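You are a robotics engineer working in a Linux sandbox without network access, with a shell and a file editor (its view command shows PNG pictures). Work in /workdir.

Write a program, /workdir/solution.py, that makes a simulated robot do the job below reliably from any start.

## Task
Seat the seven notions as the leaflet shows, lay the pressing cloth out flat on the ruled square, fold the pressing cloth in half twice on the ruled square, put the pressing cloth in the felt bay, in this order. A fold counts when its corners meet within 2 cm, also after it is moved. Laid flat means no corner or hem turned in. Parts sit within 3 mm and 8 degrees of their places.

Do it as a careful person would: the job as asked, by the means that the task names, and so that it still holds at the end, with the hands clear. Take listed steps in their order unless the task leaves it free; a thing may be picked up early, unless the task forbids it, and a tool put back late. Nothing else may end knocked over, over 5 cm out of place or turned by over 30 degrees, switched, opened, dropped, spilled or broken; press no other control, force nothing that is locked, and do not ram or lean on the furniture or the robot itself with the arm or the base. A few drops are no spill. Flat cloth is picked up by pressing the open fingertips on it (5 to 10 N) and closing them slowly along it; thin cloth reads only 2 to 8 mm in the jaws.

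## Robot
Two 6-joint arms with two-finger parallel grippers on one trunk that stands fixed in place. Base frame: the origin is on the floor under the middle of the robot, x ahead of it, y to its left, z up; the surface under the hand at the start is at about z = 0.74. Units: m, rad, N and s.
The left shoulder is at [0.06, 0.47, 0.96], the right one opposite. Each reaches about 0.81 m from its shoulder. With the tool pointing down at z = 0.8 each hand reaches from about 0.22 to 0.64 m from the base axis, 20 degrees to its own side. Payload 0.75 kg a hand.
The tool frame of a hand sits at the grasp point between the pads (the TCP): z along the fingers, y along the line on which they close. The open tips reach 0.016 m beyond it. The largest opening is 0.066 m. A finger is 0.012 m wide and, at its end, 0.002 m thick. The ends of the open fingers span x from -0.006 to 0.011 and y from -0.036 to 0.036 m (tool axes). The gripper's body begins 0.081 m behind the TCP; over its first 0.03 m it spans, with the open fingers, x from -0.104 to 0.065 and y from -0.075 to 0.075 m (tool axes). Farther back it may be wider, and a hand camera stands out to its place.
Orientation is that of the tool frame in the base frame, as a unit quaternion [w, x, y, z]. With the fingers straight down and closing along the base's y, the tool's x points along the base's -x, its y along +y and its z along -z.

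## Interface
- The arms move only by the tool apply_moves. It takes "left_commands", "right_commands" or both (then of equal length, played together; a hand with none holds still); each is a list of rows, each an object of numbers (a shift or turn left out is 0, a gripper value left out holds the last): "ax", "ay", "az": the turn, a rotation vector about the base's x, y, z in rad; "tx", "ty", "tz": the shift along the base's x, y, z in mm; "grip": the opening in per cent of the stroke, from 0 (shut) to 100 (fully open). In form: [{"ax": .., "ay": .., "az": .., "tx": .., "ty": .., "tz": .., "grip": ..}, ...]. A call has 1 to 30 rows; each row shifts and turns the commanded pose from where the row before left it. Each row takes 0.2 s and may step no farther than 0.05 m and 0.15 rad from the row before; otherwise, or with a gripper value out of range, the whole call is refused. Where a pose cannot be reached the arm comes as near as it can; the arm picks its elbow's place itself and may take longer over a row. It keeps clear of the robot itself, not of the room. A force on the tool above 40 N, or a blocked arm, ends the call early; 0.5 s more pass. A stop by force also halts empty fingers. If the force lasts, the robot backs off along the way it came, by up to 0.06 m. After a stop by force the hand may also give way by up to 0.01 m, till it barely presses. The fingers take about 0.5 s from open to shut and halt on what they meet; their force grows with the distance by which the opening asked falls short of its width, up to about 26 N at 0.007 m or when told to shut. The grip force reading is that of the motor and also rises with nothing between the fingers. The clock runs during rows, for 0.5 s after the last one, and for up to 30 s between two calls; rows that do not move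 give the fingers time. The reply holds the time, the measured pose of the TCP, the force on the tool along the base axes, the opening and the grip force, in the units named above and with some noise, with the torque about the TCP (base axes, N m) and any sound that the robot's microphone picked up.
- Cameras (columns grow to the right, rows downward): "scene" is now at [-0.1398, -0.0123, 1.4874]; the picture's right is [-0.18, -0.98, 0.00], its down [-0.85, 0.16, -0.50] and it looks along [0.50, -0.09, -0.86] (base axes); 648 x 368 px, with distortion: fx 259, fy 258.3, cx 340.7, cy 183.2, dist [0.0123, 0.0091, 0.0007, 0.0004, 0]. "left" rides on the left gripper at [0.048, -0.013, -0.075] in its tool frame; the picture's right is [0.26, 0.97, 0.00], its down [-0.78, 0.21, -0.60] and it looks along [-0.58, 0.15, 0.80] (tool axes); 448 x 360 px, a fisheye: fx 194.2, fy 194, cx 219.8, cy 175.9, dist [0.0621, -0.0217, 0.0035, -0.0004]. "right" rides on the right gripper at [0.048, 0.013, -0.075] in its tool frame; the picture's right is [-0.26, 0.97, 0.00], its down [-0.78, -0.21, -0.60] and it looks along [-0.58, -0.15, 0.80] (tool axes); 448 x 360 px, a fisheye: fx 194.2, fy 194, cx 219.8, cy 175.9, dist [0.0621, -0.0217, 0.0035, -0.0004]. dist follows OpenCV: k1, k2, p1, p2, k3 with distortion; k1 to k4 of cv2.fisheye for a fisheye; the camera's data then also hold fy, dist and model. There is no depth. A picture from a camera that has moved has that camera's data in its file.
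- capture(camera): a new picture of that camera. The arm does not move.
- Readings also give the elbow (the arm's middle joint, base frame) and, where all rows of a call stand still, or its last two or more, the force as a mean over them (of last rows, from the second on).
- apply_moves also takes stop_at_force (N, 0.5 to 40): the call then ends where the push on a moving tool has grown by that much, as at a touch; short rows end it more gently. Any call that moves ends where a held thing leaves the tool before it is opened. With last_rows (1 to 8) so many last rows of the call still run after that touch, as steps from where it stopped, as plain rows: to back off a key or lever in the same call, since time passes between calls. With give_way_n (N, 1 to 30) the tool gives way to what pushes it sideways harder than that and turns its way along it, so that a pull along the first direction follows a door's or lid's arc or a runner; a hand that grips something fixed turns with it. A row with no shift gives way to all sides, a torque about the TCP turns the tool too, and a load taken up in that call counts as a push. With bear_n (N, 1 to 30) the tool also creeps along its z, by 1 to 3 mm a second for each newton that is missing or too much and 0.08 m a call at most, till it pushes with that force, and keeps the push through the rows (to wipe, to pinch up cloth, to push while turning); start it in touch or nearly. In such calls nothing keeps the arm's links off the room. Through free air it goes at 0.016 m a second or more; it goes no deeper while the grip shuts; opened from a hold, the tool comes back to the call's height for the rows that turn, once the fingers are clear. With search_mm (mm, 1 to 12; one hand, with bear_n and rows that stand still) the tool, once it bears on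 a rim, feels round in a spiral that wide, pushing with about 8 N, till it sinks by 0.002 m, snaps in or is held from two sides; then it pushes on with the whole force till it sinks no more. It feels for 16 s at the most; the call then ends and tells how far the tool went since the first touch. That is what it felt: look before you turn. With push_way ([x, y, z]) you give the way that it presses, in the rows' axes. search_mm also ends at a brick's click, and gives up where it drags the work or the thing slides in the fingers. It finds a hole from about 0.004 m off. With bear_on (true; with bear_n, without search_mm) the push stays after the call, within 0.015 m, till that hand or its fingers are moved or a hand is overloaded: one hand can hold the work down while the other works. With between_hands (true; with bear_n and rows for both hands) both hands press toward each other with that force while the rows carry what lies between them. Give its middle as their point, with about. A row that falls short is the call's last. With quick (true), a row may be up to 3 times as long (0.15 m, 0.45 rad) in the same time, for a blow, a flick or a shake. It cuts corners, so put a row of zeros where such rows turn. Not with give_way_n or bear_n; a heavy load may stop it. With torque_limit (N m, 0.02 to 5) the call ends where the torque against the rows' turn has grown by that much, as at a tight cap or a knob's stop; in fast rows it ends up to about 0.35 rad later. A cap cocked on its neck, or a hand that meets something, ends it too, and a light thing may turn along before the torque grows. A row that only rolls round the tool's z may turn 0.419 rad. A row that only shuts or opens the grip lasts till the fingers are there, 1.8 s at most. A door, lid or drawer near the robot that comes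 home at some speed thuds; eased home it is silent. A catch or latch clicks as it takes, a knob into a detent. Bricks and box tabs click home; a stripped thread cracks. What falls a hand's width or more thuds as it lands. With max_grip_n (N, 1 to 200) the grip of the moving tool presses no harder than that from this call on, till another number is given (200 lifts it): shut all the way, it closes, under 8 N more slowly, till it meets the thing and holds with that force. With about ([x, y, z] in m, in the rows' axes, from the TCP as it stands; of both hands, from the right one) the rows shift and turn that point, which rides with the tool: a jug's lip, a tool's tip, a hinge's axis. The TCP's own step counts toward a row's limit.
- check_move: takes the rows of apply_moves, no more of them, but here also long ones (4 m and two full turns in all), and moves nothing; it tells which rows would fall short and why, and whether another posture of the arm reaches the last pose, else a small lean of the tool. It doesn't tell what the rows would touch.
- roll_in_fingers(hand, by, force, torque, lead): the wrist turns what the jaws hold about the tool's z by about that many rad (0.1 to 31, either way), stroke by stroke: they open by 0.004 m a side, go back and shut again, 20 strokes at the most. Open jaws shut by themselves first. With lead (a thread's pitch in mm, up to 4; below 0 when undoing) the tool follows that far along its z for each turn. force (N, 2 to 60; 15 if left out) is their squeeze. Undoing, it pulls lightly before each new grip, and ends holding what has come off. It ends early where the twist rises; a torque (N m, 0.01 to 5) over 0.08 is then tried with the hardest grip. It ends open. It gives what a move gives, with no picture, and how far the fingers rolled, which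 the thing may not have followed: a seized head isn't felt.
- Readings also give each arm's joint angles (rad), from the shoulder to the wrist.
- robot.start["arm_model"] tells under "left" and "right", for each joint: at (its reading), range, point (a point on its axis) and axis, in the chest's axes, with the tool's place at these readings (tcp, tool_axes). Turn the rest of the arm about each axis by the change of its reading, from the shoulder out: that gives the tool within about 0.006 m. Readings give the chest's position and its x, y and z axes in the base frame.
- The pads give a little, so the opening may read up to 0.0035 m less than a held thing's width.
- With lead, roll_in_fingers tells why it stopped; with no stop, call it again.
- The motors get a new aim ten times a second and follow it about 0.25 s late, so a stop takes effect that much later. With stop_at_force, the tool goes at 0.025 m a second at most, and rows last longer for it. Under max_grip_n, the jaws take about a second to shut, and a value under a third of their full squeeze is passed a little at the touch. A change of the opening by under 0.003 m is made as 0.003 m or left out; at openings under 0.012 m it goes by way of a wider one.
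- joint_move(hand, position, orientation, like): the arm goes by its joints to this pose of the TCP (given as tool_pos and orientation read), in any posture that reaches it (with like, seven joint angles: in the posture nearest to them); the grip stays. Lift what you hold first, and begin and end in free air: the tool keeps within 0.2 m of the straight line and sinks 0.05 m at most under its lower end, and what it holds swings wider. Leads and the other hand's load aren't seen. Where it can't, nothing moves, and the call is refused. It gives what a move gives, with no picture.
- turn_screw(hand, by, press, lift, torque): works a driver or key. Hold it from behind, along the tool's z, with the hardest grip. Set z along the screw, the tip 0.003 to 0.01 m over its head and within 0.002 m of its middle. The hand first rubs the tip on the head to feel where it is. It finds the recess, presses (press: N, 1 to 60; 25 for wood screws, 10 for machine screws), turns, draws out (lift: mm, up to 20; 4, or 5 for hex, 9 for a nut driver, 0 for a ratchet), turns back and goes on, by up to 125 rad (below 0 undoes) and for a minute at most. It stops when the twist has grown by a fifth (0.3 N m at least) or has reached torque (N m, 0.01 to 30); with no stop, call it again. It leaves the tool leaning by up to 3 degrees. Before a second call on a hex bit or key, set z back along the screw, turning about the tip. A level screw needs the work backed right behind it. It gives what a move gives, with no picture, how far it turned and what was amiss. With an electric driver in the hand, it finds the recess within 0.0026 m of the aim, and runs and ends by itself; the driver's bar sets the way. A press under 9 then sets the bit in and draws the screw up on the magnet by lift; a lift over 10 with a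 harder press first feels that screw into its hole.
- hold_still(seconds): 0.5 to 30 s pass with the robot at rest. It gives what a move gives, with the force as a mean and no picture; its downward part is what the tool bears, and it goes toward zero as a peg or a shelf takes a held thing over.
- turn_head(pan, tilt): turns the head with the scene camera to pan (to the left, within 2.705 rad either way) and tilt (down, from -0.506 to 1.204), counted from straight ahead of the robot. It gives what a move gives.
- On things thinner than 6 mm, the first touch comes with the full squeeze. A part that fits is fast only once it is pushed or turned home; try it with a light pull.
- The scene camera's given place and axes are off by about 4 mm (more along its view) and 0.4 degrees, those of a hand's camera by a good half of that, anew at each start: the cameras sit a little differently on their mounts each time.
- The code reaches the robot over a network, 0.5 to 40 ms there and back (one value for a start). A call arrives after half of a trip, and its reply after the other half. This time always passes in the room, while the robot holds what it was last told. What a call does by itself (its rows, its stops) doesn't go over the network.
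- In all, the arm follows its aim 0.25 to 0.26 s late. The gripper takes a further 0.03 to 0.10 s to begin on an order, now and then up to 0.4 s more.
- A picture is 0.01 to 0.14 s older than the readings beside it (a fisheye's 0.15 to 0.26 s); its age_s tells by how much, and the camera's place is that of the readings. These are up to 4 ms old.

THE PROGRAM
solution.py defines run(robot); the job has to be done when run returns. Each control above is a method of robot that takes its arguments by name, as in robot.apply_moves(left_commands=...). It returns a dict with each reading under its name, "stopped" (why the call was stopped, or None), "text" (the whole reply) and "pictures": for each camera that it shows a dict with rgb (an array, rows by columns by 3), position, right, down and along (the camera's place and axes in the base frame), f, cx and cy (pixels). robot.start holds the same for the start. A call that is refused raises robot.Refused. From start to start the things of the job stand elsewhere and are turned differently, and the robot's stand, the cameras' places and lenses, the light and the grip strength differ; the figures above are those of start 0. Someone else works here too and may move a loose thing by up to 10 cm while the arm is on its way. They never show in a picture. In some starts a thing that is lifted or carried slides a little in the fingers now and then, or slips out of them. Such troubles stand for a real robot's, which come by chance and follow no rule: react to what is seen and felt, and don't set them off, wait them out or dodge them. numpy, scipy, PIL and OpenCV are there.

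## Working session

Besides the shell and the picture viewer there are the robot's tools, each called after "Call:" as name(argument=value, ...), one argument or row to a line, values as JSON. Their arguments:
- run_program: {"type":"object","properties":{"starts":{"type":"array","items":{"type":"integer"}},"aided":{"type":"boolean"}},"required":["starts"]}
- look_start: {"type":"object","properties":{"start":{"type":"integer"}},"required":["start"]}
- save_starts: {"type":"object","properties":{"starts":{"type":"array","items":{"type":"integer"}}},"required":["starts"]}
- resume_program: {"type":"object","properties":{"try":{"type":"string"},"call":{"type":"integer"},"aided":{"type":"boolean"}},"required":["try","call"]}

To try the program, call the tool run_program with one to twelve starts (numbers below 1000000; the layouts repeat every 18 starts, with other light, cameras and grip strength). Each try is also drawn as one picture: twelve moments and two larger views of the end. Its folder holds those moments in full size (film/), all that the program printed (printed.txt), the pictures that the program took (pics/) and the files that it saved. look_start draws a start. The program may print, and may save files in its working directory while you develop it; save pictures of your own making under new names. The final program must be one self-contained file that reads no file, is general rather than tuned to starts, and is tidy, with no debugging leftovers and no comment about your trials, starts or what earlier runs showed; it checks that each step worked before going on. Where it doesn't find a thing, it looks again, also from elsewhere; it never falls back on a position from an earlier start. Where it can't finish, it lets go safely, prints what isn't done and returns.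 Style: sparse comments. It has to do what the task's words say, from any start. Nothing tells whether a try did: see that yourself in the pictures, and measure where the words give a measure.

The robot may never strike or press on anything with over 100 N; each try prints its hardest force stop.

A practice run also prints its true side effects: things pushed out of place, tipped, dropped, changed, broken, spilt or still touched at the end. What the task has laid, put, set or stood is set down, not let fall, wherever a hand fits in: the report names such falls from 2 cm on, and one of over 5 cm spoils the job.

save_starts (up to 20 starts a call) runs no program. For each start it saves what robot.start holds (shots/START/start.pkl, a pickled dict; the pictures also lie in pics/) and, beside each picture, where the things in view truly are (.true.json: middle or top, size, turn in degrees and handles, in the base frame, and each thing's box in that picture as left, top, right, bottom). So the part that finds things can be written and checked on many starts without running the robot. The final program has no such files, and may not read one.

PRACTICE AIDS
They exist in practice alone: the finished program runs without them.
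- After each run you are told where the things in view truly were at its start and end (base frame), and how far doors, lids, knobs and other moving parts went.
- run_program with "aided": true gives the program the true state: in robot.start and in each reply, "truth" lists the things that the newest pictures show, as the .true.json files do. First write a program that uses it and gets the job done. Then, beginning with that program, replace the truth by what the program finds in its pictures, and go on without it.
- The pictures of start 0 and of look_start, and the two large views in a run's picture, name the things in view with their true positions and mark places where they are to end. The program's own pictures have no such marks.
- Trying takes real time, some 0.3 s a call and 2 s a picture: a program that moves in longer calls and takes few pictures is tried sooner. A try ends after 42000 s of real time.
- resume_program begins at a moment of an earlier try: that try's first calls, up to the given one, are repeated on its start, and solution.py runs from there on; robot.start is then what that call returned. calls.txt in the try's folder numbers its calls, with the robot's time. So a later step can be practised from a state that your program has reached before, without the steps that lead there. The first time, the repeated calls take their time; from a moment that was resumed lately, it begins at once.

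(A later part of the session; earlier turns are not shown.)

```bash
cd /workdir && ls && wc -l src/*.py && cat src/a_geometry.py
```

```text
all.sh
bak_src_087
both.sh
build.py
common.py
cs.py
cu.py
dev.py
devhook.py
e.py
e1.py
e10.py
e11.py
e12.py
e13.py
e14.py
e15.py
e16.py
e17.py
e18.py
e19.py
e2.py
e20.py
e21.py
e22.py
e23.py
e24.py
e25.py
e26.py
e27.py
e28.py
e29.py
e3.py
e30.py
e31.py
e32.py
e33.py
e34.py
e35.py
e36.py
e37.py
e38.py
e39.py
e4.py
e40.py
e41.py
e42.py
e43.py
e44.py
e45.py
e46.py
e47.py
e48.py
e49.py
e5.py
e50.py
e6.py
e7.py
e8.py
e9.py
ep.py
fs.py
geo.py
hv.py
hw.py
kin.py
matfit.py
mont.py
nv.py
old
p.sh
pics
plot.py
pnp0.pkl
pnp5.pkl
runs
sh.py
sheet.py
shots
solution.py
src
start0
t1.py
t_cloth.py
t_det.py
t_det2.py
t_det3.py
t_finger.py
t_hand.py
t_hold.py
t_hold2.py
t_lim.py
t_pin.py
t_prof.py
t_prof2.py
t_prof3.py
t_spot.py
t_spot2.py
t_tab.py
t_tab2.py
t_thim.py
t_thim2.py
t_tray.py
t_tray2.py
t_tray3.py
t_z.py
tv.py
v2.sh
view
x.sh
zs.py
  269 src/a_geometry.py
  281 src/b_robot.py
  144 src/c_mat.py
  159 src/d_cloth_sight.py
  126 src/e_tray_sight.py
  144 src/f_notion_sight.py
  387 src/f_notions.py
  259 src/g_cloth.py
   74 src/h_fold.py
 1843 total
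"""Seats the notions in the fitting tray, then spreads, folds and stows the pressing cloth."""
import copy
import itertools

import cv2
import numpy as np
from scipy import ndimage, optimize
from scipy.spatial.transform import Rotation

TABLE = 0.74
UP = np.array([0.0, 0.0, 1.0])
DOWN = np.diag([-1.0, 1.0, -1.0])


class Failed(Exception):
    pass


def unit(v):
    v = np.asarray(v, float)
    return v / (np.linalg.norm(v, axis=-1, keepdims=True) + 1e-12)


def length(v):
    return np.linalg.norm(v, axis=-1)


def turn(rotvec):
    return cv2.Rodrigues(np.asarray(rotvec, float))[0]


def turn_between(a, b):
    return Rotation.from_matrix(b @ a.T).as_rotvec()


def heading(angle):
    return np.stack([np.cos(angle), np.sin(angle), np.zeros_like(angle)], -1)


def bearing(v):
    return np.arctan2(v[1], v[0])


def wrap(angle, period=2 * np.pi):
    return (angle + period / 2) % period - period / 2


def at_height(p, z):
    return np.array([p[0], p[1], z])


class Pose:
    def __init__(self, p, R):
        self.p, self.R = np.array(p, float), np.array(R, float)

    def __call__(self, local):
        return np.asarray(local, float) @ self.R.T + self.p

    def local(self, world):
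        return (np.asarray(world, float) - self.p) @ self.R

    def __mul__(self, other):
        return Pose(self(other.p), self.R @ other.R)

    def inverse(self):
        return Pose(-self.p @ self.R, self.R.T)

    def nudged(self, twist):
        return Pose(self.p + twist[:3], turn(twist[3:]) @ self.R)

    def shifted(self, shift):
        return Pose(self.p + shift, self.R)

    def twist_to(self, other):
        return np.r_[other.p - self.p, turn_between(self.R, other.R)]


def flat_pose(x, y, yaw, z=TABLE):
    return Pose([x, y, z], turn(UP * yaw))


class Solid:
    """A block whose upright edges are rounded, up to being a cylinder."""

    def __init__(self, pose, low, high, rounding=0.0):
        self.pose = pose * Pose(np.add(low, high) / 2, np.eye(3))
        self.half, self.rounding = np.subtract(high, low) / 2, rounding

    def gap(self, points):
        def outside(d):
            return length(np.maximum(d, 0)) + np.minimum(d.max(-1), 0)

        d = np.abs(self.pose.local(points)) - self.half
        return outside(np.stack([outside(d[..., :2] + self.rounding) - self.rounding, d[..., 2]], -1)).min()


def post(foot, radius, height):
    return Solid(Pose(foot, np.eye(3)), [-radius, -radius, -0.05], [radius, radius, height], radius)


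def lattice(*axes):
    return np.array(list(itertools.product(*axes)), float)


class View:
    """One picture with its lens and the camera's pose."""

    def __init__(self, picture, gains=1.0):
        self.rgb = (np.asarray(picture["rgb"])[..., :3] * gains).astype(np.float32)
        u, _, v = np.linalg.svd(np.array([picture["right"], picture["down"], picture["along"]], float).T)
        self.pose = Pose(picture["position"], u @ v)
        self.focal = np.array([picture["f"], picture["fy"]], float)
        self.centre = np.array([picture["cx"], picture["cy"]], float)
        self.dist = np.array(picture["dist"], float)
        self.fisheye = picture["model"] == "fisheye"

    def placed(self, pose):
        view = copy.copy(self)
        view.pose = pose
        return view

    def pixel(self, q):
        x, y, z, k = q[..., 0], q[..., 1], q[..., 2], self.dist
        if self.fisheye:
            r = np.hypot(x, y) + 1e-12
            t = np.arctan2(r, z)
            s = t * t
            d = t * (1 + s * (k[0] + s * (k[1] + s * (k[2] + s * k[3])))) / r
            u, v = x * d, y * d
        else:
            z = np.maximum(z, 0.02)
            x, y = x / z, y / z
            s = x * x + y * y
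            d = 1 + s * (k[0] + s * (k[1] + s * k[4]))
            u = x * d + 2 * k[2] * x * y + k[3] * (s + 2 * x * x)
            v = y * d + k[2] * (s + 2 * y * y) + 2 * k[3] * x * y
        return np.stack([u, v], -1) * self.focal + self.centre

    def project(self, points):
        return self.pixel(self.pose.local(points))

    def ray(self, uv):
        m, k = (np.asarray(uv, float) - self.centre) / self.focal, self.dist
        if self.fisheye:
            d = length(m) + 1e-12
            t = d
            for _ in range(8):
                s = t * t
                t = d / (1 + s * (k[0] + s * (k[1] + s * (k[2] + s * k[3]))))
            q = np.concatenate([m * (np.sin(t) / d)[..., None], np.cos(t)[..., None]], -1)
        else:
            q = np.concatenate([m, np.ones(m.shape[:-1] + (1,))], -1)
            for _ in range(6):
                q[..., :2] -= (self.pixel(q) - uv) / self.focal
        return unit(q) @ self.pose.R.T

    def on_level(self, uv, z):
        ray = self.ray(uv)
        return self.pose.p + ray * ((z - self.pose.p[2]) / ray[..., 2])[..., None]


def sample(image, uv):
    flat = np.asarray(uv, np.float32).reshape(-1, 2)
    width = 1024
    padded = np.zeros((-(-len(flat) // width) * width, 2), np.float32)
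    padded[:len(flat)] = flat
    values = cv2.remap(image, padded.reshape(-1, width, 2), None, cv2.INTER_LINEAR)
    return values.reshape((-1,) + image.shape[2:])[:len(flat)].reshape(np.shape(uv)[:-1] + image.shape[2:])


def blur(image, sigma):
    return cv2.GaussianBlur(np.asarray(image, np.float32), (0, 0), sigma)


def disc(radius):
    return cv2.getStructuringElement(cv2.MORPH_ELLIPSE, (2 * radius + 1, 2 * radius + 1))


class Plan:
    """A level raster seen from above: rows run along x, columns along y."""

    def __init__(self, xs, ys, cell, z=TABLE):
        self.origin, self.cell, self.z = np.array([xs[0], ys[0]]), cell, z
        x, y = np.meshgrid(np.arange(xs[0], xs[1], cell), np.arange(ys[0], ys[1], cell), indexing="ij")
        self.points = np.stack([x, y, np.full_like(x, z)], -1)

    def draw(self, view, image=None):
        return sample(view.rgb if image is None else image, view.project(self.points))

    def index(self, points):
        return ((np.asarray(points)[..., :2] - self.origin) / self.cell)[..., ::-1]

    def point(self, index):
        xy = np.asarray(index, float)[..., ::-1] * self.cell + self.origin
        return np.concatenate([xy, np.full(xy.shape[:-1] + (1,), self.z)], -1)


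def segment(a, b, count):
    a, b = np.array(a, float), np.array(b, float)
    points = a + (b - a) * ((np.arange(count) + 0.5) / count)[:, None]
    return points, np.tile(unit(b - a), (count, 1))


def circle(centre, radius, count):
    angles = (np.arange(count) + 0.5) * 2 * np.pi / count
    return np.array(centre, float) + radius * heading(angles), heading(angles + np.pi / 2)


def joined(curves):
    return tuple(np.concatenate(part) for part in zip(*curves))


class Fit:
    """Moves a model's curves onto the peaks of a response that is searched across them.

    curves(x) gives pixels and pixels a little farther along; response(uv) rates profiles,
    which run to the right of the curves as the picture shows them.
    """

    def __init__(self, curves, response, spread, spans, start=None, least=0.04, noise=0.3):
        prior = np.diag(1 / np.square(spread))
        self.x = np.zeros(len(spread)) if start is None else np.array(start, float)
        self.info = prior * 0
        for span in spans:
            uv, ahead = curves(self.x)
            normal = unit(ahead - uv)[:, ::-1] * [-1, 1]
            steps = np.arange(-span - 3, span + 3.01, 0.5)
            offset, self.strength = self.peaks(response(uv[:, None] + normal[:, None] * steps[:, None]), steps, span)
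            found = self.strength > least
            aim = (uv * normal).sum(1) + offset
            for _ in range(3):
                miss = (curves(self.x)[0] * normal).sum(1) - aim
                slope = np.stack([((curves(self.x + 1e-5 * e)[0] * normal).sum(1) - aim - miss) / 1e-5
                                  for e in np.eye(len(spread))], 1)
                weight = found / (1 + (miss / max(0.5, span / 4)) ** 2) ** (1 if span > 3 else 2) / noise ** 2
                self.info = slope.T @ (slope * weight[:, None])
                self.x = self.x - np.linalg.solve(self.info + prior, slope.T @ (weight * miss) + prior @ self.x)
        self.miss = np.where(found, (curves(self.x)[0] * normal).sum(1) - aim, np.inf)
        self.good = np.abs(self.miss) < 0.8
        self.sigma = np.sqrt(np.diag(np.linalg.inv(self.info + prior)))

    @staticmethod
    def peaks(profiles, steps, span):
        left, mid, right, steps = profiles[:, :-2], profiles[:, 1:-1], profiles[:, 2:], steps[1:-1]
        rating = np.where((mid >= left) & (mid >= right) & (np.abs(steps) <= span), mid, 0)
        best = (np.arange(len(mid)), np.argmax(rating * np.exp(-0.5 * (steps / span) ** 2), 1))
        bend = np.minimum(left[best] - 2 * mid[best] + right[best], -1e-9)
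        return steps[best[1]] + np.clip(0.25 * (left[best] - right[best]) / bend, -0.5, 0.5), rating[best]


def rise(profiles):
    return 4 * ndimage.gaussian_filter1d(profiles, 2.0, axis=1, order=1, mode="nearest")


def descend(misses, x, step=0.1, rounds=8):
    """Damped least squares over unknowns of about unit size."""
    miss, damping = misses(x), 0.01
    for _ in range(rounds):
        slope = np.stack([(misses(x + step * e) - miss) / step for e in np.eye(len(x))], 1)
        for _ in range(4):
            trial = x - np.linalg.solve(slope.T @ slope + damping * np.eye(len(x)), slope.T @ miss)
            after = misses(trial)
            if after @ after < miss @ miss:
                x, miss, damping = trial, after, damping / 3
                break
            damping *= 6
        else:
            break
    return x, miss @ miss
```

```bash
cd /workdir && cat src/b_robot.py src/c_mat.py
```

```text
JOINTS = [0, 1, 3, 4, 5, 6]
PLAY = np.array([5.0, 10.0, 9.0, 1.0, 2.0, 2.0]) * 1e-3
STIFFNESS = np.array([60.0, 220.0, 250.0, 25.0, 25.0, 10.0])
# Joint zeros, sag of shoulder and elbow, tool offset, base offset and base yaw.
ARM_SPREAD = np.r_[np.radians([1.5, 1, 1, 4, 3, 3]), 0.01, 0.02, [0.001] * 3, [0.006] * 3, 0.006, 0.006, 0.002, 0.006]
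DRAG = 0.45
PAD = np.array([0.003, 0.0, 0.0])
TIP = 0.016
OPENING = 0.066
REACH = 0.575
FINGER_OUTLINE = np.array([[-0.0115, 0.0356, -0.0141], [-0.0009, 0.0326, 0.0153],
                           [0.0089, 0.0329, 0.016], [0.0119, 0.0438, -0.0027]])
BODY = np.array([[[-0.04, -0.075, -0.12], [0.04, 0.075, -0.081]], [[-0.04, -0.04, -0.23], [0.062, 0.04, -0.065]],
                 [[-0.107, -0.035, -0.18], [0, 0.035, -0.095]]])
PLATFORM = Solid(flat_pose(0, 0, 0), [-0.5, -0.8, -0.2], [0.172, 0.8, 0.095])


def finger_points(width, side):
    back, across, outer = lattice(np.r_[0:0.04:0.004, 0.04:0.1:0.01], [0, 0.5, 1], [0, 0.5, 1]).T
    return np.c_[(0.006 + 0.15 * back) * across - (0.004 + 0.36 * back) * (1 - across),
                 side * (width / 2 + outer * np.minimum(0.002 + 0.48 * back, 0.042)), TIP - back]


def hand_points(width):
    """Points on the fingers and on the gripper's body, in the frame of the pads."""
    body = [lattice(*(np.linspace(a, b, n) for a, b, n in zip(*box, (7, 7, 3)))) for box in BODY]
    return np.concatenate([finger_points(width, side) for side in (1, -1)] + body)


def hand_solids(pose):
    return [Solid(pose, *box) for box in BODY]


def clearance(pose, width, solids):
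    points = pose(hand_points(width))
    return min(solid.gap(points) for solid in solids)


def tool_axes(yaw, lean=(0.0, 0.0)):
    """Fingers down with the camera looking toward yaw, then leaning so that they point along lean."""
    return turn([lean[1], -lean[0], 0.0]) @ turn(UP * yaw) @ DOWN


def yaw_and_lean(R):
    angle = np.arccos(np.clip(-R[2, 2], -1, 1))
    lean = unit(R[:2, 2]) * angle
    return bearing(-(turn([-lean[1], lean[0], 0.0]) @ R)[:, 0]), lean


class Arm:
    """An arm whose true pose is learnt from its camera; poses are those of the middle of its pads."""

    def __init__(self, name, start):
        model, chest = start["arm_model"][name], np.array(start["chest position"])
        self.name, self.side = name, 1 if name == "left" else -1
        self.zero = np.array(model["at"])[JOINTS]
        self.limits = np.array(model["range"])[JOINTS]
        self.pivots = np.array(model["point"])[JOINTS] + chest
        self.axes = unit(np.array(model["axis"])[JOINTS])
        u, _, v = np.linalg.svd(np.array(model["tool_axes"]).T)
        self.rest = Pose(np.array(model["tcp"]) + chest, u @ v)
        self.shoulder = self.pivots[1]
        self.errors, self.doubt = np.zeros(len(ARM_SPREAD)), np.diag(ARM_SPREAD ** 2)
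        self.mount_error = np.zeros(3)
        self.slack, self.strain = np.zeros(6), np.zeros(6)
        self.read(start)

    def read(self, reply):
        w, x, y, z = reply[self.name + "_orientation"]
        self.reading = Pose(reply[self.name + "_tool_pos"], Rotation.from_quat([x, y, z, w]).as_matrix())
        angles = np.array(reply[self.name + "_joint angles"])[JOINTS]
        self.q = self.solve(self.reading, angles, lambda q: self.nominal(q)[0])
        self.pose = self.true(self.q)
        self.width = reply[self.name + "_grip_width"]
        self.force = np.array(reply[self.name + "_force"])

    def nominal(self, q):
        R, t, axes, pivots = np.eye(3), np.zeros(3), [], []
        for axis, pivot, angle in zip(self.axes, self.pivots, q - self.zero):
            axes.append(R @ axis)
            pivots.append(R @ pivot + t)
            R = R @ turn(axis * angle)
            t = pivots[-1] - R @ pivot
        pose = Pose(t, R) * self.rest
        return pose, np.vstack([np.cross(axes, pose.p - np.array(pivots)).T, np.array(axes).T])

    def true(self, q, errors=None):
        e = self.errors if errors is None else errors
        bent = q + e[:6]
        bent[1:3] += e[6:8] * self.nominal(q)[1][2, 1:3]
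        return Pose(e[14:17], turn(UP * e[17])) * self.nominal(bent)[0] * Pose(e[8:11] + PAD, turn(e[11:14]))

    def solve(self, goal, q, forward=None):
        forward = forward or self.true
        for _ in range(12):
            miss = forward(q).twist_to(goal)
            if length(miss) < 2e-5:
                break
            J = self.nominal(q)[1]
            q = q + np.clip(np.linalg.solve(J.T @ J + 1e-5 * np.eye(6), J.T @ miss), -0.4, 0.4)
        return q

    def learn(self, twist, info):
        slope = np.stack([self.pose.twist_to(self.true(self.q, self.errors + 1e-5 * e)) / 1e-5
                          for e in np.eye(len(self.errors))], 1)
        info = info @ np.linalg.inv(np.eye(6) + np.diag([0.0005 ** 2] * 3 + [0.002 ** 2] * 3) @ info)
        self.doubt = np.linalg.inv(np.linalg.inv(self.doubt) + slope.T @ info @ slope)
        self.errors = self.errors + self.doubt @ slope.T @ info @ twist
        self.doubt += np.diag((ARM_SPREAD / 50) ** 2)
        self.pose = self.true(self.q)

    def outward(self, p):
        return bearing(np.asarray(p)[:2] - self.shoulder[:2])

    def lean_to_reach(self, p, limit=REACH):
        """The least outward lean with which the pads get to p."""
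        way = heading(self.outward(p))
        for angle in np.radians(np.arange(0, 90, 1.0)):
            if length(p - 0.2 * (way * np.sin(angle) - UP * np.cos(angle)) - self.shoulder) < limit:
                break
        return way[:2] * angle

    def over(self, p, yaw=None):
        p = np.array(p, float)
        return Pose(p, tool_axes(self.outward(p) if yaw is None else yaw, self.lean_to_reach(p)))

    def reaches(self, pose, limit=REACH + 0.008):
        return length(pose([0, 0, -0.2]) - self.shoulder) < limit

    def between(self, a, b, part):
        (yaw_a, lean_a), (yaw_b, lean_b) = yaw_and_lean(a.R), yaw_and_lean(b.R)
        yaw_a, yaw_b = (self.outward(p) + wrap(yaw - self.outward(p)) for p, yaw in ((a.p, yaw_a), (b.p, yaw_b)))
        return Pose(a.p + (b.p - a.p) * part, tool_axes(yaw_a + (yaw_b - yaw_a) * part, lean_a + (lean_b - lean_a) * part))

    def rows(self, poses, loads):
        """Rows through these poses that press down with these loads and allow for friction in the joints and below."""
        rows, q, slack = [], self.q, self.slack
        last = self.nominal(q + slack + self.strain)[0]
        for pose, before, load in zip(poses, poses[:1] + poses, loads):
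            ahead = self.solve(pose, q)
            slack = np.clip(slack + np.clip(8 * (ahead - q), -1.2 * PLAY, 1.2 * PLAY), -PLAY, PLAY)
            J = self.nominal(ahead)[1][:3]
            way = (pose.p - before.p) * [1, 1, 0]
            self.strain = load * (DRAG * way / max(length(way), 0.002) - UP) @ J / STIFFNESS
            q, command = ahead, self.nominal(ahead + slack + self.strain)[0]
            step = last.twist_to(command)
            step /= max(1, length(step[:3]) / 0.049, length(step[3:]) / 0.148)
            last = last.nudged(step)
            rows.append(dict(zip(("tx", "ty", "tz", "ax", "ay", "az"), map(float, step * [1e3, 1e3, 1e3, 1, 1, 1]))))
        return rows, q + slack


class Rig:
    def __init__(self, robot):
        self.robot = robot
        self.left, self.right = self.arms = [Arm(name, robot.start) for name in ("left", "right")]
        self.scene_fix = Pose(np.zeros(3), np.eye(3))
        self.gains = {camera: np.ones(3) for camera in ("scene", "left", "right")}
        self.mat = self.tray = None
        self.fixtures = []
        self.cloth_y = 0.0

    def take(self, reply):
        for arm in self.arms:
            arm.read(reply)
            if reply["stopped"]:
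                arm.slack, arm.strain = np.zeros(6), np.zeros(6)
        self.reply = reply
        return not reply["stopped"] and "out of reach" not in reply["text"]

    def play(self, paths, grips=None, loads=0.0, **options):
        """Runs one pose a row for each arm; False if the call stopped or fell short."""
        count = len(next(iter(paths.values())))
        for first in range(0, count, 30):
            commands, aims = {}, {}
            for arm, poses in paths.items():
                rows, aims[arm] = arm.rows(poses[first:first + 30], np.broadcast_to(loads, count)[first:])
                if grips and arm in grips:
                    for row, width in zip(rows, np.broadcast_to(grips[arm], count)[first:]):
                        row["grip"] = float(np.clip(100 * width / OPENING, 0, 100))
                commands[arm.name + "_commands"] = rows
            done = self.take(self.robot.apply_moves(**commands, **options))
            for arm, aim in aims.items():
                arm.slack, arm.strain = np.clip(aim - arm.q, -PLAY, PLAY) * done, arm.strain * done
            if not done:
                return False
        return True

    def move(self, routes, step=0.03, grips=None, **options):
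        """Takes the arms together along lists of waypoints, easing in and out."""
        routes = {arm: [arm.pose] + (route if isinstance(route, list) else [route]) for arm, route in routes.items()}
        legs = []
        for i in range(len(next(iter(routes.values()))) - 1):
            size = 1e-4
            for arm, route in routes.items():
                swing = 4 * length(route[i].twist_to(arm.between(route[i], route[i + 1], 0.25))[3:])
                size = max(size, length(route[i + 1].p - route[i].p) / step, swing / min(0.11, 8 * step))
            legs.append(size)
        marks = np.r_[0, np.cumsum(legs)]
        speeds = np.ones(int(np.ceil(marks[-1])))
        if marks[-1] * step > 0.012 and step > 0.006:
            speeds = np.r_[0.4, speeds, 0.5, 0.2, 0.05]
        places = np.interp(np.cumsum(speeds) / speeds.sum() * marks[-1], marks, np.arange(len(marks)))
        paths = {arm: [arm.between(route[i], route[i + 1], t - i) for t in places for i in [min(int(t), len(legs) - 1)]]
                 for arm, route in routes.items()}
        return self.play(paths, grips, **options)

    def settle(self, goals, within=0.0015, tries=4):
        for _ in range(tries):
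            misses = {arm: arm.pose.twist_to(goal) for arm, goal in goals.items()}
            off = {arm: goals[arm] for arm, miss in misses.items() if length(miss[:3]) > within or length(miss[3:]) > 0.015}
            if not off:
                return True
            if not self.move(off, step=0.01):
                return False
        return False

    def go(self, arm, route, step=0.03, width=None, within=0.004):
        route = route if isinstance(route, list) else [route]
        done = self.move({arm: route}, step, None if width is None else {arm: width})
        if done:
            self.settle({arm: route[-1]}, within)
        return done

    def grip(self, widths, rows=1, **options):
        """Takes the fingers to these openings, evenly over the rows."""
        commands = {arm.name + "_commands": [{"grip": float(np.clip(100 * w / OPENING, 0, 100))}
                                             for w in np.linspace(arm.width, width, rows + 1)[1:]]
                    for arm, width in widths.items()}
        return self.take(self.robot.apply_moves(**commands, **options))

    def let_go(self, arms, width, rows=3):
        for _ in range(3):
            self.grip({arm: width for arm in arms}, rows)
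            if all(arm.width > width - 0.004 for arm in arms):
                return

    def pause(self, seconds=0.5):
        self.take(self.robot.hold_still(seconds=seconds))

    def look(self, arm):
        self.pause()
        view = View(self.robot.capture(camera=arm.name)["pictures"][arm.name], self.gains[arm.name])
        view.mount = (arm.reading.inverse() * view.pose).shifted(-PAD - arm.mount_error)
        view.opening = arm.width
        return view.placed(arm.pose * view.mount)

    def scene(self):
        view = View(self.robot.capture(camera="scene")["pictures"]["scene"], self.gains["scene"])
        return view.placed(self.scene_fix * view.pose)

    def park(self, *arms):
        routes = {}
        for arm in arms:
            rest = arm.over([0.33, arm.side * 0.5, 1.02], 0.0)
            if length(rest.p - arm.pose.p) > 0.03:
                routes[arm] = [arm.pose.shifted(UP * np.clip(0.9 - arm.pose.p[2], 0, 0.2)), rest]
        if routes:
            self.move(routes, step=0.035)

    def make_way(self, arm):
        self.park(*(other for other in self.arms if other is not arm))


def tip_of(arm):
    return arm.pose([0, 0, TIP])


def fingers_offset(view):
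    """How far the open fingers lie from where the camera's given mount puts them."""
    curves = []
    for side in (1, -1):
        corners = FINGER_OUTLINE * [1, side, 1] - PAD
        for a, b, count in zip(corners, corners[1:], (14, 6, 14)):
            ends = [a + (b - a) * 0.15, b - (b - a) * 0.15]
            curves.append(segment(*ends[::-side], count))
    points, along = joined(curves)
    view, grey = view.placed(view.mount), view.rgb.mean(-1) / 255
    fit = Fit(lambda x: (view.project(points + x), view.project(points + x + 1e-4 * along)),
              lambda uv: rise(sample(grey, uv)), [0.003] * 3, [12, 8, 4, 2], least=0.08)
    return fit.x if fit.good.mean() > 0.7 else None
MAT = np.array([0.36, 0.38])
MAT_COLOUR = np.array([0.81, 1.0, 0.89])
MAT_LINES = joined([segment(*(np.array([[t, -0.5, 0], [t, 0.5, 0]])[:, order] * np.r_[MAT, 1]), 32)
                    for t in np.arange(-3, 4) / 8 for order in ([0, 1, 2], [1, 0, 2])])


def ruled_lines(rgb, size=7):
    """Where a picture is green, and how strongly pale lines stand out on that green."""
    smooth = blur(rgb, 0.8)
    ground = cv2.morphologyEx(smooth, cv2.MORPH_OPEN, np.ones((size, size), np.uint8))
    r, g, b = np.moveaxis(ground, -1, 0)
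    green = ((g > 1.02 * r) & (g > 1.02 * b) & (2 * g > 1.1 * (r + b)) & (g > 60) & (r > 0.55 * g)).astype(np.float32)
    return green, (smooth[..., 0] - r) / (g + 20) * cv2.erode(green, np.ones((3, 3), np.uint8))


def along_ridges(ridges):
    return lambda uv: ndimage.gaussian_filter1d(sample(ridges, uv), 1.5, axis=1)


def find_mat(view):
    green, ridges = ruled_lines(view.rgb, 5)
    plan = Plan((0.0, 0.95), (-0.7, 0.5), 0.004)
    seen = plan.draw(view, green)
    lines = blur(np.clip(plan.draw(view, ridges) / 0.05, 0, 1), 1.0)
    stencil = Plan((-0.26, 0.261), (-0.26, 0.261), 0.004)
    best = (0, None)
    for yaw in np.radians(np.arange(-30, 31, 2)):
        local = flat_pose(0, 0, yaw).local(stencil.points)[..., :2] / MAT
        edge = np.abs(local).max(-1)
        area = np.where(edge < 0.5, 1, -1.0 * (edge < 0.55)).astype(np.float32)
        ruled = ((np.abs(wrap(local, 1 / 8)).min(-1) < 0.01) & (edge < 0.48)).astype(np.float32)
        rating = cv2.filter2D(seen, -1, area, borderType=0) + cv2.filter2D(lines, -1, ruled, borderType=0)
        _, top, _, place = cv2.minMaxLoc(rating)
        if top > best[0]:
            best = (top, np.r_[plan.point(place)[:2], yaw])
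    if best[0] < 3000:
        return None
    points, along = MAT_LINES

    def curves(x):
        mat = flat_pose(*(best[1] + x))
        return view.project(mat(points)), view.project(mat(points + 1e-4 * along))

    fit = Fit(curves, along_ridges(ridges), [0.01, 0.01, 0.05], [4, 3, 2], least=0.015)
    return flat_pose(*(best[1] + fit.x)) if np.isfinite(fit.miss).sum() > 120 else None


def fit_on_mat(view, mat, pivot, spread, spans, start=None):
    """The twist about the pivot that brings a view's camera into line with the mat's ruling."""
    points, along = mat(MAT_LINES[0]), MAT_LINES[1] @ mat.R.T
    hold = Pose(pivot, np.eye(3))
    mount = hold.inverse() * view.pose

    def curves(x):
        moved = view.placed(hold.nudged(x) * mount)
        return moved.project(points), moved.project(points + 1e-4 * along)

    if not hasattr(view, "ridges"):
        view.green, view.ridges = ruled_lines(view.rgb, 7 if view.fisheye else 5)
    fit = Fit(curves, along_ridges(view.ridges), spread, spans, start, least=0.03 if view.fisheye else 0.015)
    fit.view = view.placed(hold.nudged(fit.x) * mount)
    return fit


def first_fit_on_mat(view, mat, pivot):
    """As fit_on_mat, for an arm that may be several degrees off."""
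    view.green, view.ridges = ruled_lines(view.rgb)
    near = blur(np.clip(view.ridges / 0.1, 0, 1), 3)
    cells = (np.array(list(itertools.product(range(-5, 5), range(-5, 5)))) + 0.5) / 8
    centres, inside = mat(np.c_[cells * MAT, np.zeros(len(cells))]), np.abs(cells).max(1) < 0.5
    hold, points = Pose(pivot, np.eye(3)), mat(MAT_LINES[0])
    mount = hold.inverse() * view.pose

    def on_green(moved):
        return sample(view.green, moved.project(centres)) @ np.where(inside, 1, -1)

    def rating(x):
        moved = view.placed(hold.nudged(x) * mount)
        return sample(near, moved.project(points)).sum() + on_green(moved)

    shifts = [np.zeros(3)] + [0.012 * heading(a) for a in np.arange(4) * np.pi / 2]
    starts = [np.r_[shift, np.radians(angles)] for shift in shifts
              for angles in itertools.product(np.arange(-9, 10, 3), repeat=3)]
    fits = [fit_on_mat(view, mat, pivot, [0.015] * 3 + [0.1] * 3, [12, 8, 5, 3, 2], x)
            for x in sorted(starts, key=rating)[-8:]]
    return max(fits, key=lambda fit: fit.good.sum() + 5 * on_green(fit.view) - 4 * (length(fit.x[:3]) / 0.008) ** 2)


def look_on_mat(rig, arm):
    """A picture whose camera is placed by the mat's ruling, from which the arm learns too."""
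    view = rig.look(arm)
    fit = fit_on_mat(view, rig.mat, arm.pose.p, [0.004] * 3 + [0.02] * 3, [10, 6, 3, 2])
    fit.view.sure = fit.good.sum() > 70 and fit.good.sum() > 0.7 * np.isfinite(fit.miss).sum()
    if not fit.view.sure:
        view.sure = False
        return view
    arm.learn(fit.x, fit.info)
    return fit.view


def white_balance(view, mat):
    cells = (np.array(list(itertools.product(range(-4, 4), repeat=2))) + 0.5) / 8
    uv = view.project(mat(np.c_[cells * MAT, np.zeros(len(cells))]))
    colour = np.median(sample(view.rgb, uv)[sample(view.green, uv) > 0.9], 0)
    return MAT_COLOUR * colour[1] / colour


def calibrate_scene(rig):
    for pan, tilt in ((-0.1, 0.9), (-0.25, 1.0), (0.1, 1.0), (-0.1, 0.75)):
        rig.take(rig.robot.turn_head(pan=pan, tilt=tilt))
        rig.pause()
        view = rig.scene()
        rig.mat = find_mat(view)
        if rig.mat is not None:
            fit = fit_on_mat(view, rig.mat, view.pose.p, [0.005, 0.005, 0.008] + [0.007] * 3, [3, 2, 2])
            rig.scene_fix = fit.view.pose * view.pose.inverse()
            rig.gains["scene"] = white_balance(fit.view, rig.mat)
            return fit.view
    raise Failed("the ruled square was not found")


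def calibrate_arm(rig, arm):
    x, y = rig.mat.p[:2]
    near = np.clip(y + arm.side * 0.1, -0.3, 0.04) if arm.side < 0 else max(y + 0.12, 0.0)
    stations = [(x - 0.06, near, 0.97, -0.5), (x - 0.08, near - 0.03 * arm.side, 0.9, 0.0), (x, near, 0.9, -0.9)]
    known = 0
    for *p, swing in stations + [(a, b, c + 0.03, d + 0.3) for a, b, c, d in stations]:
        rig.go(arm, arm.over(p, arm.outward(p) - arm.side * swing), width=OPENING, within=0.02)
        if known:
            known += look_on_mat(rig, arm).sure
        else:
            view = rig.look(arm)
            offset = fingers_offset(view)
            if offset is None:
                continue
            view.mount = view.mount.shifted(-offset)
            fit = first_fit_on_mat(view.placed(arm.pose * view.mount), rig.mat, arm.pose.p)
            if fit.good.sum() > 150 and length(fit.x[:3]) < 0.028:
                arm.mount_error, known = offset, 1
                arm.learn(fit.x, fit.info)
                rig.gains[arm.name] = white_balance(fit.view, rig.mat)
        if known == 3:
            return
    raise Failed(f"the {arm.name} camera could not be matched to the ruled square")
```

```bash
cd /workdir && cat src/d_cloth_sight.py src/h_fold.py
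```

```text
CLOTH = 0.3
CHECK = CLOTH / 8
BAND = 0.0165


def tints(rgb):
    """How green and how blue each pixel is, whatever its brightness."""
    r, g, b = np.moveaxis(rgb, -1, 0)
    level = (r + g + b) / 3 + 10
    return (g - (r + b) / 2) / level, (b - r) / level


def soft_step(x, width):
    return 0.5 + 0.5 * np.tanh(x / width)


def stripes(u, width):
    """1 on the gingham's blue bands; u runs from a hem that begins with a white one."""
    return soft_step(BAND / 2 - np.abs(wrap(u + BAND / 2, CHECK)), width)


def find_checks(view, mat):
    """Where the cloth's blue checks lie, on the ruled square or off it."""
    plan = Plan(mat.p[0] + np.array([-0.25, 0.3]), mat.p[1] + np.array([-0.5, 0.7]), 0.003, TABLE + 0.008)
    rgb = plan.draw(view, blur(view.rgb, 0.6))
    blue, level = tints(rgb)[1].astype(np.float32), rgb.mean(-1)
    blue = np.where(level > 0.4 * np.median(level), np.maximum(blue, 0), 0).astype(np.float32)
    checks = (cv2.morphologyEx(blue, cv2.MORPH_TOPHAT, disc(6)) > 0.17) & (blue > 0.22)
    checks &= cv2.dilate(level, disc(5)) > 1.1 * np.median(level)
    count, parts = cv2.connectedComponents(cv2.dilate(checks.astype(np.uint8), disc(6)))
    spots = cv2.connectedComponents(checks.astype(np.uint8))[1]
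    votes = [0] + [len(np.unique(spots[checks & (parts == i)])) for i in range(1, count)]
    return plan.points[checks & (parts == np.argmax(votes))] if max(votes) >= 6 else None


class Corner:
    """Where two hems meet; blue tells for each whether it begins with a blue band."""

    def __init__(self, p, hems, blue=(0, 0), misfit=0.0):
        self.p, self.hems, self.blue, self.misfit = p, hems, blue, misfit
        self.inward = unit(unit(hems).sum(0))
        self.tip = p

    @property
    def short(self):
        return (self.tip - self.p) @ self.inward

    def moved_to(self, tip):
        return self if tip is None else Corner(tip - 0.002 * self.inward, self.hems)

    def next_to(self, other):
        return (sum(self.blue) + sum(other.blue)) % 2 == 1


class ClothMap:
    """The cloth on the ruled square, seen from above."""

    def __init__(self, view, mat, cell=0.0015):
        self.view, self.mat = view, mat
        self.plan = plan = Plan(mat.p[0] + np.array([-0.24, 0.24]), mat.p[1] + np.array([-0.25, 0.25]), cell, TABLE + 0.001)
        rgb = plan.draw(view, blur(view.rgb, 0.5))
        green, blue = tints(rgb)
        level = rgb.mean(-1)
        self.on_mat = (np.abs(mat.local(plan.points)[..., :2]) < MAT / 2 - 0.003).all(-1)
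        bare = self.on_mat & (green > 0.11) & (level > 50)
        bright, tint = (np.median(level[bare]), np.median(green[bare])) if bare.sum() > 100 else (150, 0.16)
        self.seen = cv2.erode((level > 0.42 * bright).astype(np.uint8), disc(2)) > 0
        unruled = cv2.morphologyEx(np.where(self.seen, green, 0).astype(np.float32), cv2.MORPH_CLOSE, disc(2))
        self.cover = np.clip((0.75 - unruled / tint) / 0.55, 0, 1)
        self.blue = np.clip(blue * self.cover, -0.1, 1).astype(np.float32)
        checks = (self.blue > 0.25) & self.seen & (self.cover > 0.5)
        beyond = cv2.dilate(checks.astype(np.uint8), disc(int(0.02 / cell))) > 0
        mask = np.where(self.on_mat, self.cover > 0.5, beyond) & self.seen
        count, parts = cv2.connectedComponents(cv2.morphologyEx(mask.astype(np.uint8), cv2.MORPH_OPEN, disc(2)))
        votes = np.bincount(parts[checks & self.on_mat], minlength=count) * (np.arange(count) > 0)
        self.mask = ndimage.binary_fill_holes((votes > 0.15 * votes.max())[parts])
        self.area = self.mask.sum() * cell ** 2
        self.layers = np.dstack([self.cover, self.blue, self.seen, self.seen & self.on_mat]).astype(np.float32)
        rim = self.mask & ~ndimage.binary_erosion(self.mask)
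        self.rim = plan.points[rim & ndimage.binary_erosion(self.seen & self.on_mat, iterations=2)]
        self.enclosed = len(self.rim) / max(rim.sum(), 1)

    def sheet(self):
        """The four corners of spread or folded cloth: near left, near right, far right, far left."""
        if self.area < 0.012:
            return None
        box = cv2.boxPoints(cv2.minAreaRect((1e3 * self.plan.points[self.mask][:, :2]).astype(np.float32))) / 1e3
        box = np.c_[box, np.full(4, self.plan.z)]
        box = box[np.argsort([(bearing(self.mat.R.T @ (p - box.mean(0))) - np.pi / 2) % (2 * np.pi) for p in box])]
        guesses = [Corner(p, unit([box[(i + 1) % 4] - p, box[i - 1] - p]), misfit=np.inf) for i, p in enumerate(box)]
        return [self.square_corner(guess) or guess for guess in guesses]

    def square_corner(self, guess, start=0.035):
        """Where the hems near a guessed corner would meet, and the tip that the cloth has there."""
        p, hems = guess.p, unit(guess.hems)
        for band in (0.04, 0.02, 0.012):
            along = np.linalg.solve(hems[:, :2].T, (self.rim - p)[:, :2].T)
            lines = []
            for u, v in (along, along[::-1]):
                near = (u > start) & (u < start + 0.08) & (np.abs(v) < band) & (v < u - 0.01)
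                if near.sum() < 8 or np.ptp(u[near]) < 0.02:
                    return None
                slope = np.cov(u[near], v[near])[0, 1] / (np.var(u[near]) + 0.007 ** 2)
                lines.append((slope, v[near].mean() - slope * u[near].mean()))
            (a, b), (c, d) = lines
            p = p + np.linalg.solve([[1, -c], [-a, 1]], [d, b]) @ hems
            hems = unit(np.array([[1, a], [c, 1]]) @ hems)
        corner = Corner(p, hems)
        corner.tip = self.tip(corner, 0.07)
        return None if corner.tip is None else corner

    def tip(self, corner, within):
        """The outline's outermost point near a corner."""
        near = self.rim[length(self.rim - corner.p) < within]
        depth = near @ corner.inward
        return near[depth < depth.min() + 0.002].mean(0) if len(near) > 5 else None

    def corners(self, near=None, within=np.inf):
        found = []
        reach = int(0.02 / self.plan.cell)
        for outline in cv2.findContours(self.mask.astype(np.uint8), cv2.RETR_EXTERNAL, cv2.CHAIN_APPROX_NONE)[0]:
            points = self.plan.point(outline[:, 0])
            a, b = unit(np.roll(points, reach, 0) - points), unit(np.roll(points, -reach, 0) - points)
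            sharp = ndimage.gaussian_filter1d((a * b).sum(1), 2, mode="wrap")
            inside = sample(self.mask.astype(np.float32), self.plan.index(points + 0.008 * unit(a + b))) > 0.5
            for i in np.flatnonzero((sharp == ndimage.maximum_filter1d(sharp, reach, mode="wrap")) & (sharp > -0.55) & inside):
                if near is None or length(points[i] - near) < within:
                    found.append(self.match(points[i], unit(a[i] + b[i])))
        return sorted((c for c in found if c.misfit < 1.5), key=lambda c: c.misfit)

    def match(self, p, inward):
        """Fits the gingham's corner patterns to the outline's point p and keeps the best."""
        u, v = np.meshgrid(*[np.arange(-0.009, 0.056, 0.003)] * 2)
        weight = np.exp(-(np.maximum(u, 0) ** 2 + np.maximum(v, 0) ** 2) / (2 * 0.035 ** 2))
        soft = np.clip(1.0 * length(p - self.view.pose.p) / self.view.focal[0], 0.002, 0.004)
        wedge = soft_step(u, soft) * soft_step(v, soft)
        inner = weight * soft_step(u - 0.002, 0.001) * soft_step(v - 0.002, 0.001)
        angles = bearing(inward) + np.array([np.pi / 4, -np.pi / 4])

        def frame(x):
            return p - 0.002 * inward + np.r_[x[:2] * 0.005, 0], heading(angles + 0.15 * x[2:4]) * (1 + 0.07 * x[4:, None])

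        def misses(x, pattern):
            origin, hems = frame(x)
            cover, blue, seen, known = np.moveaxis(sample(self.layers, self.plan.index(
                origin + u[..., None] * hems[0] + v[..., None] * hems[1])), -1, 0)
            w = inner * seen + 1e-6
            blue, pattern = (z - np.average(z, weights=w) for z in (blue, pattern))
            blue, pattern = (z / np.sqrt((w * z * z).sum() + 1e-4) for z in (blue, pattern))
            outline = np.where(known > 0.5, cover - wedge, 0.25) * np.sqrt(weight / weight.sum()) * 5
            return np.r_[outline.ravel(), (1.3 * np.sqrt(w) * (blue - pattern)).ravel(), 0.1 * x]

        best = None
        for blue in itertools.product((0, 1), repeat=2):
            a, b = (stripes(z - BAND * k, soft) for z, k in zip((u, v), blue))
            x, cost = descend(lambda x: misses(x, a * b + 0.2 * (a + b)), np.zeros(6))
            if best is None or cost < best.misfit:
                best = Corner(*frame(x), blue, cost)
        return best
P = dict(inset=0.016, width=0.066, load=10.0, pace=0.044, taut=0.002, back=(0.38, 0.2), end=0.012, run=0.28, step=0.012)


def apart(poses, width=0.0):
    a, b = poses.values()
    return min(clearance(a, width, hand_solids(b)), clearance(b, width, hand_solids(a)))


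class Crease:
    """Pinches up both ends of a fold line, lets the halves hang together and lays them down trailing."""

    def __init__(self, rig, left, right, way, finish):
        self.rig, self.way = rig, way
        self.along = unit(at_height(right - left, 0))
        self.ahead = np.cross(UP, self.along)
        self.ends = {rig.left: at_height(left, TABLE) + P["inset"] * self.along,
                     rig.right: at_height(right, TABLE) - P["inset"] * self.along}
        self.finish = (finish - (left + right) / 2) @ self.ahead
        self.start = self.finish - way * P["run"]
        self.drop = 0.159 - P["width"] / 2
        for least in np.arange(0.1, 0.7, 0.03):
            self.poses = {arm: self.astride(arm, least) for arm in rig.arms}
            if apart(self.poses, OPENING) > 0.02:
                break

    def astride(self, arm, least):
        for lean in np.arange(least, 0.62, 0.03):
            pose = touching(self.ends[arm], bearing(arm.side * self.along), lean)
            if arm.reaches(pose, REACH):
                break
        return pose

    def at(self, x, z, back=0.0):
        poses = {}
        for arm, pose in self.poses.items():
            tip = pose([0, 0, TIP]) + self.ahead * x + UP * z - arm.side * self.along * P["taut"]
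            yaw, lean = yaw_and_lean(pose.R)
            for more in np.arange(0, 0.5, 0.02):
                R = tool_axes(yaw, lean + (more * heading(arm.outward(tip)) - self.way * back * self.ahead)[:2])
                poses[arm] = Pose(tip - R @ [0, 0, TIP], R)
                if arm.reaches(poses[arm]):
                    break
        return poses

    def carry(self, *stations):
        poses = [self.at(*station) for station in stations]
        return self.rig.move({arm: [station[arm] for station in poses] for arm in self.poses}, P["step"])

    def take(self):
        gather(self.rig, self.poses, P["width"], P["load"], P["pace"])

    def hang(self):
        self.carry((0, 0.03), (0, self.drop + 0.02), (self.start, self.drop + 0.025, P["back"][0]))
        self.rig.pause(1.0)

    def lay(self):
        rig = self.rig
        path = [(0.0, self.drop + 0.007), (0.4, self.drop - 0.011), (0.55, self.drop - 0.027), (0.71, 0.6 * self.drop), (0.86, 0.33 * self.drop),
                (0.96, 0.018), (1.0, P["end"])]
        self.carry(*[(self.start + (self.finish - self.start) * t, z, np.interp(t, [0.5, 1], P["back"])) for t, z in path])
        rig.let_go(rig.arms, 0.03, 5)
        rig.move({arm: [arm.pose.shifted(UP * z + self.way * self.ahead * 0.012) for z in (0.04, 0.1)] for arm in rig.arms}, 0.015)


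def turn_strip(rig, corners, goal):
    """Turns the once folded cloth a quarter turn under two fingertips, so that its fold lies on the left."""
    centre = np.mean([corner.p for corner in corners], 0)
    angle = wrap(bearing(rig.mat.R[:, 0]) - bearing(corners[0].p + corners[3].p - corners[1].p - corners[2].p))
    paths = {}
    for arm, corner, middle in zip(rig.arms, corners, (0.6, 0.2)):
        spot = corner.p + np.array([0.04, 0.035]) @ corner.hems[::-arm.side]
        paths[arm] = [fingertip(arm, centre + (goal - centre) * min(1, 1.6 * t) + turn(UP * angle * t) @ (spot - centre) * (1 + 0.02 * min(1, 4 * t)),
                                arm.outward(spot) + angle * (t - middle)) for t in np.linspace(0, 1, 28)]
    return draw_along(rig, paths)
```

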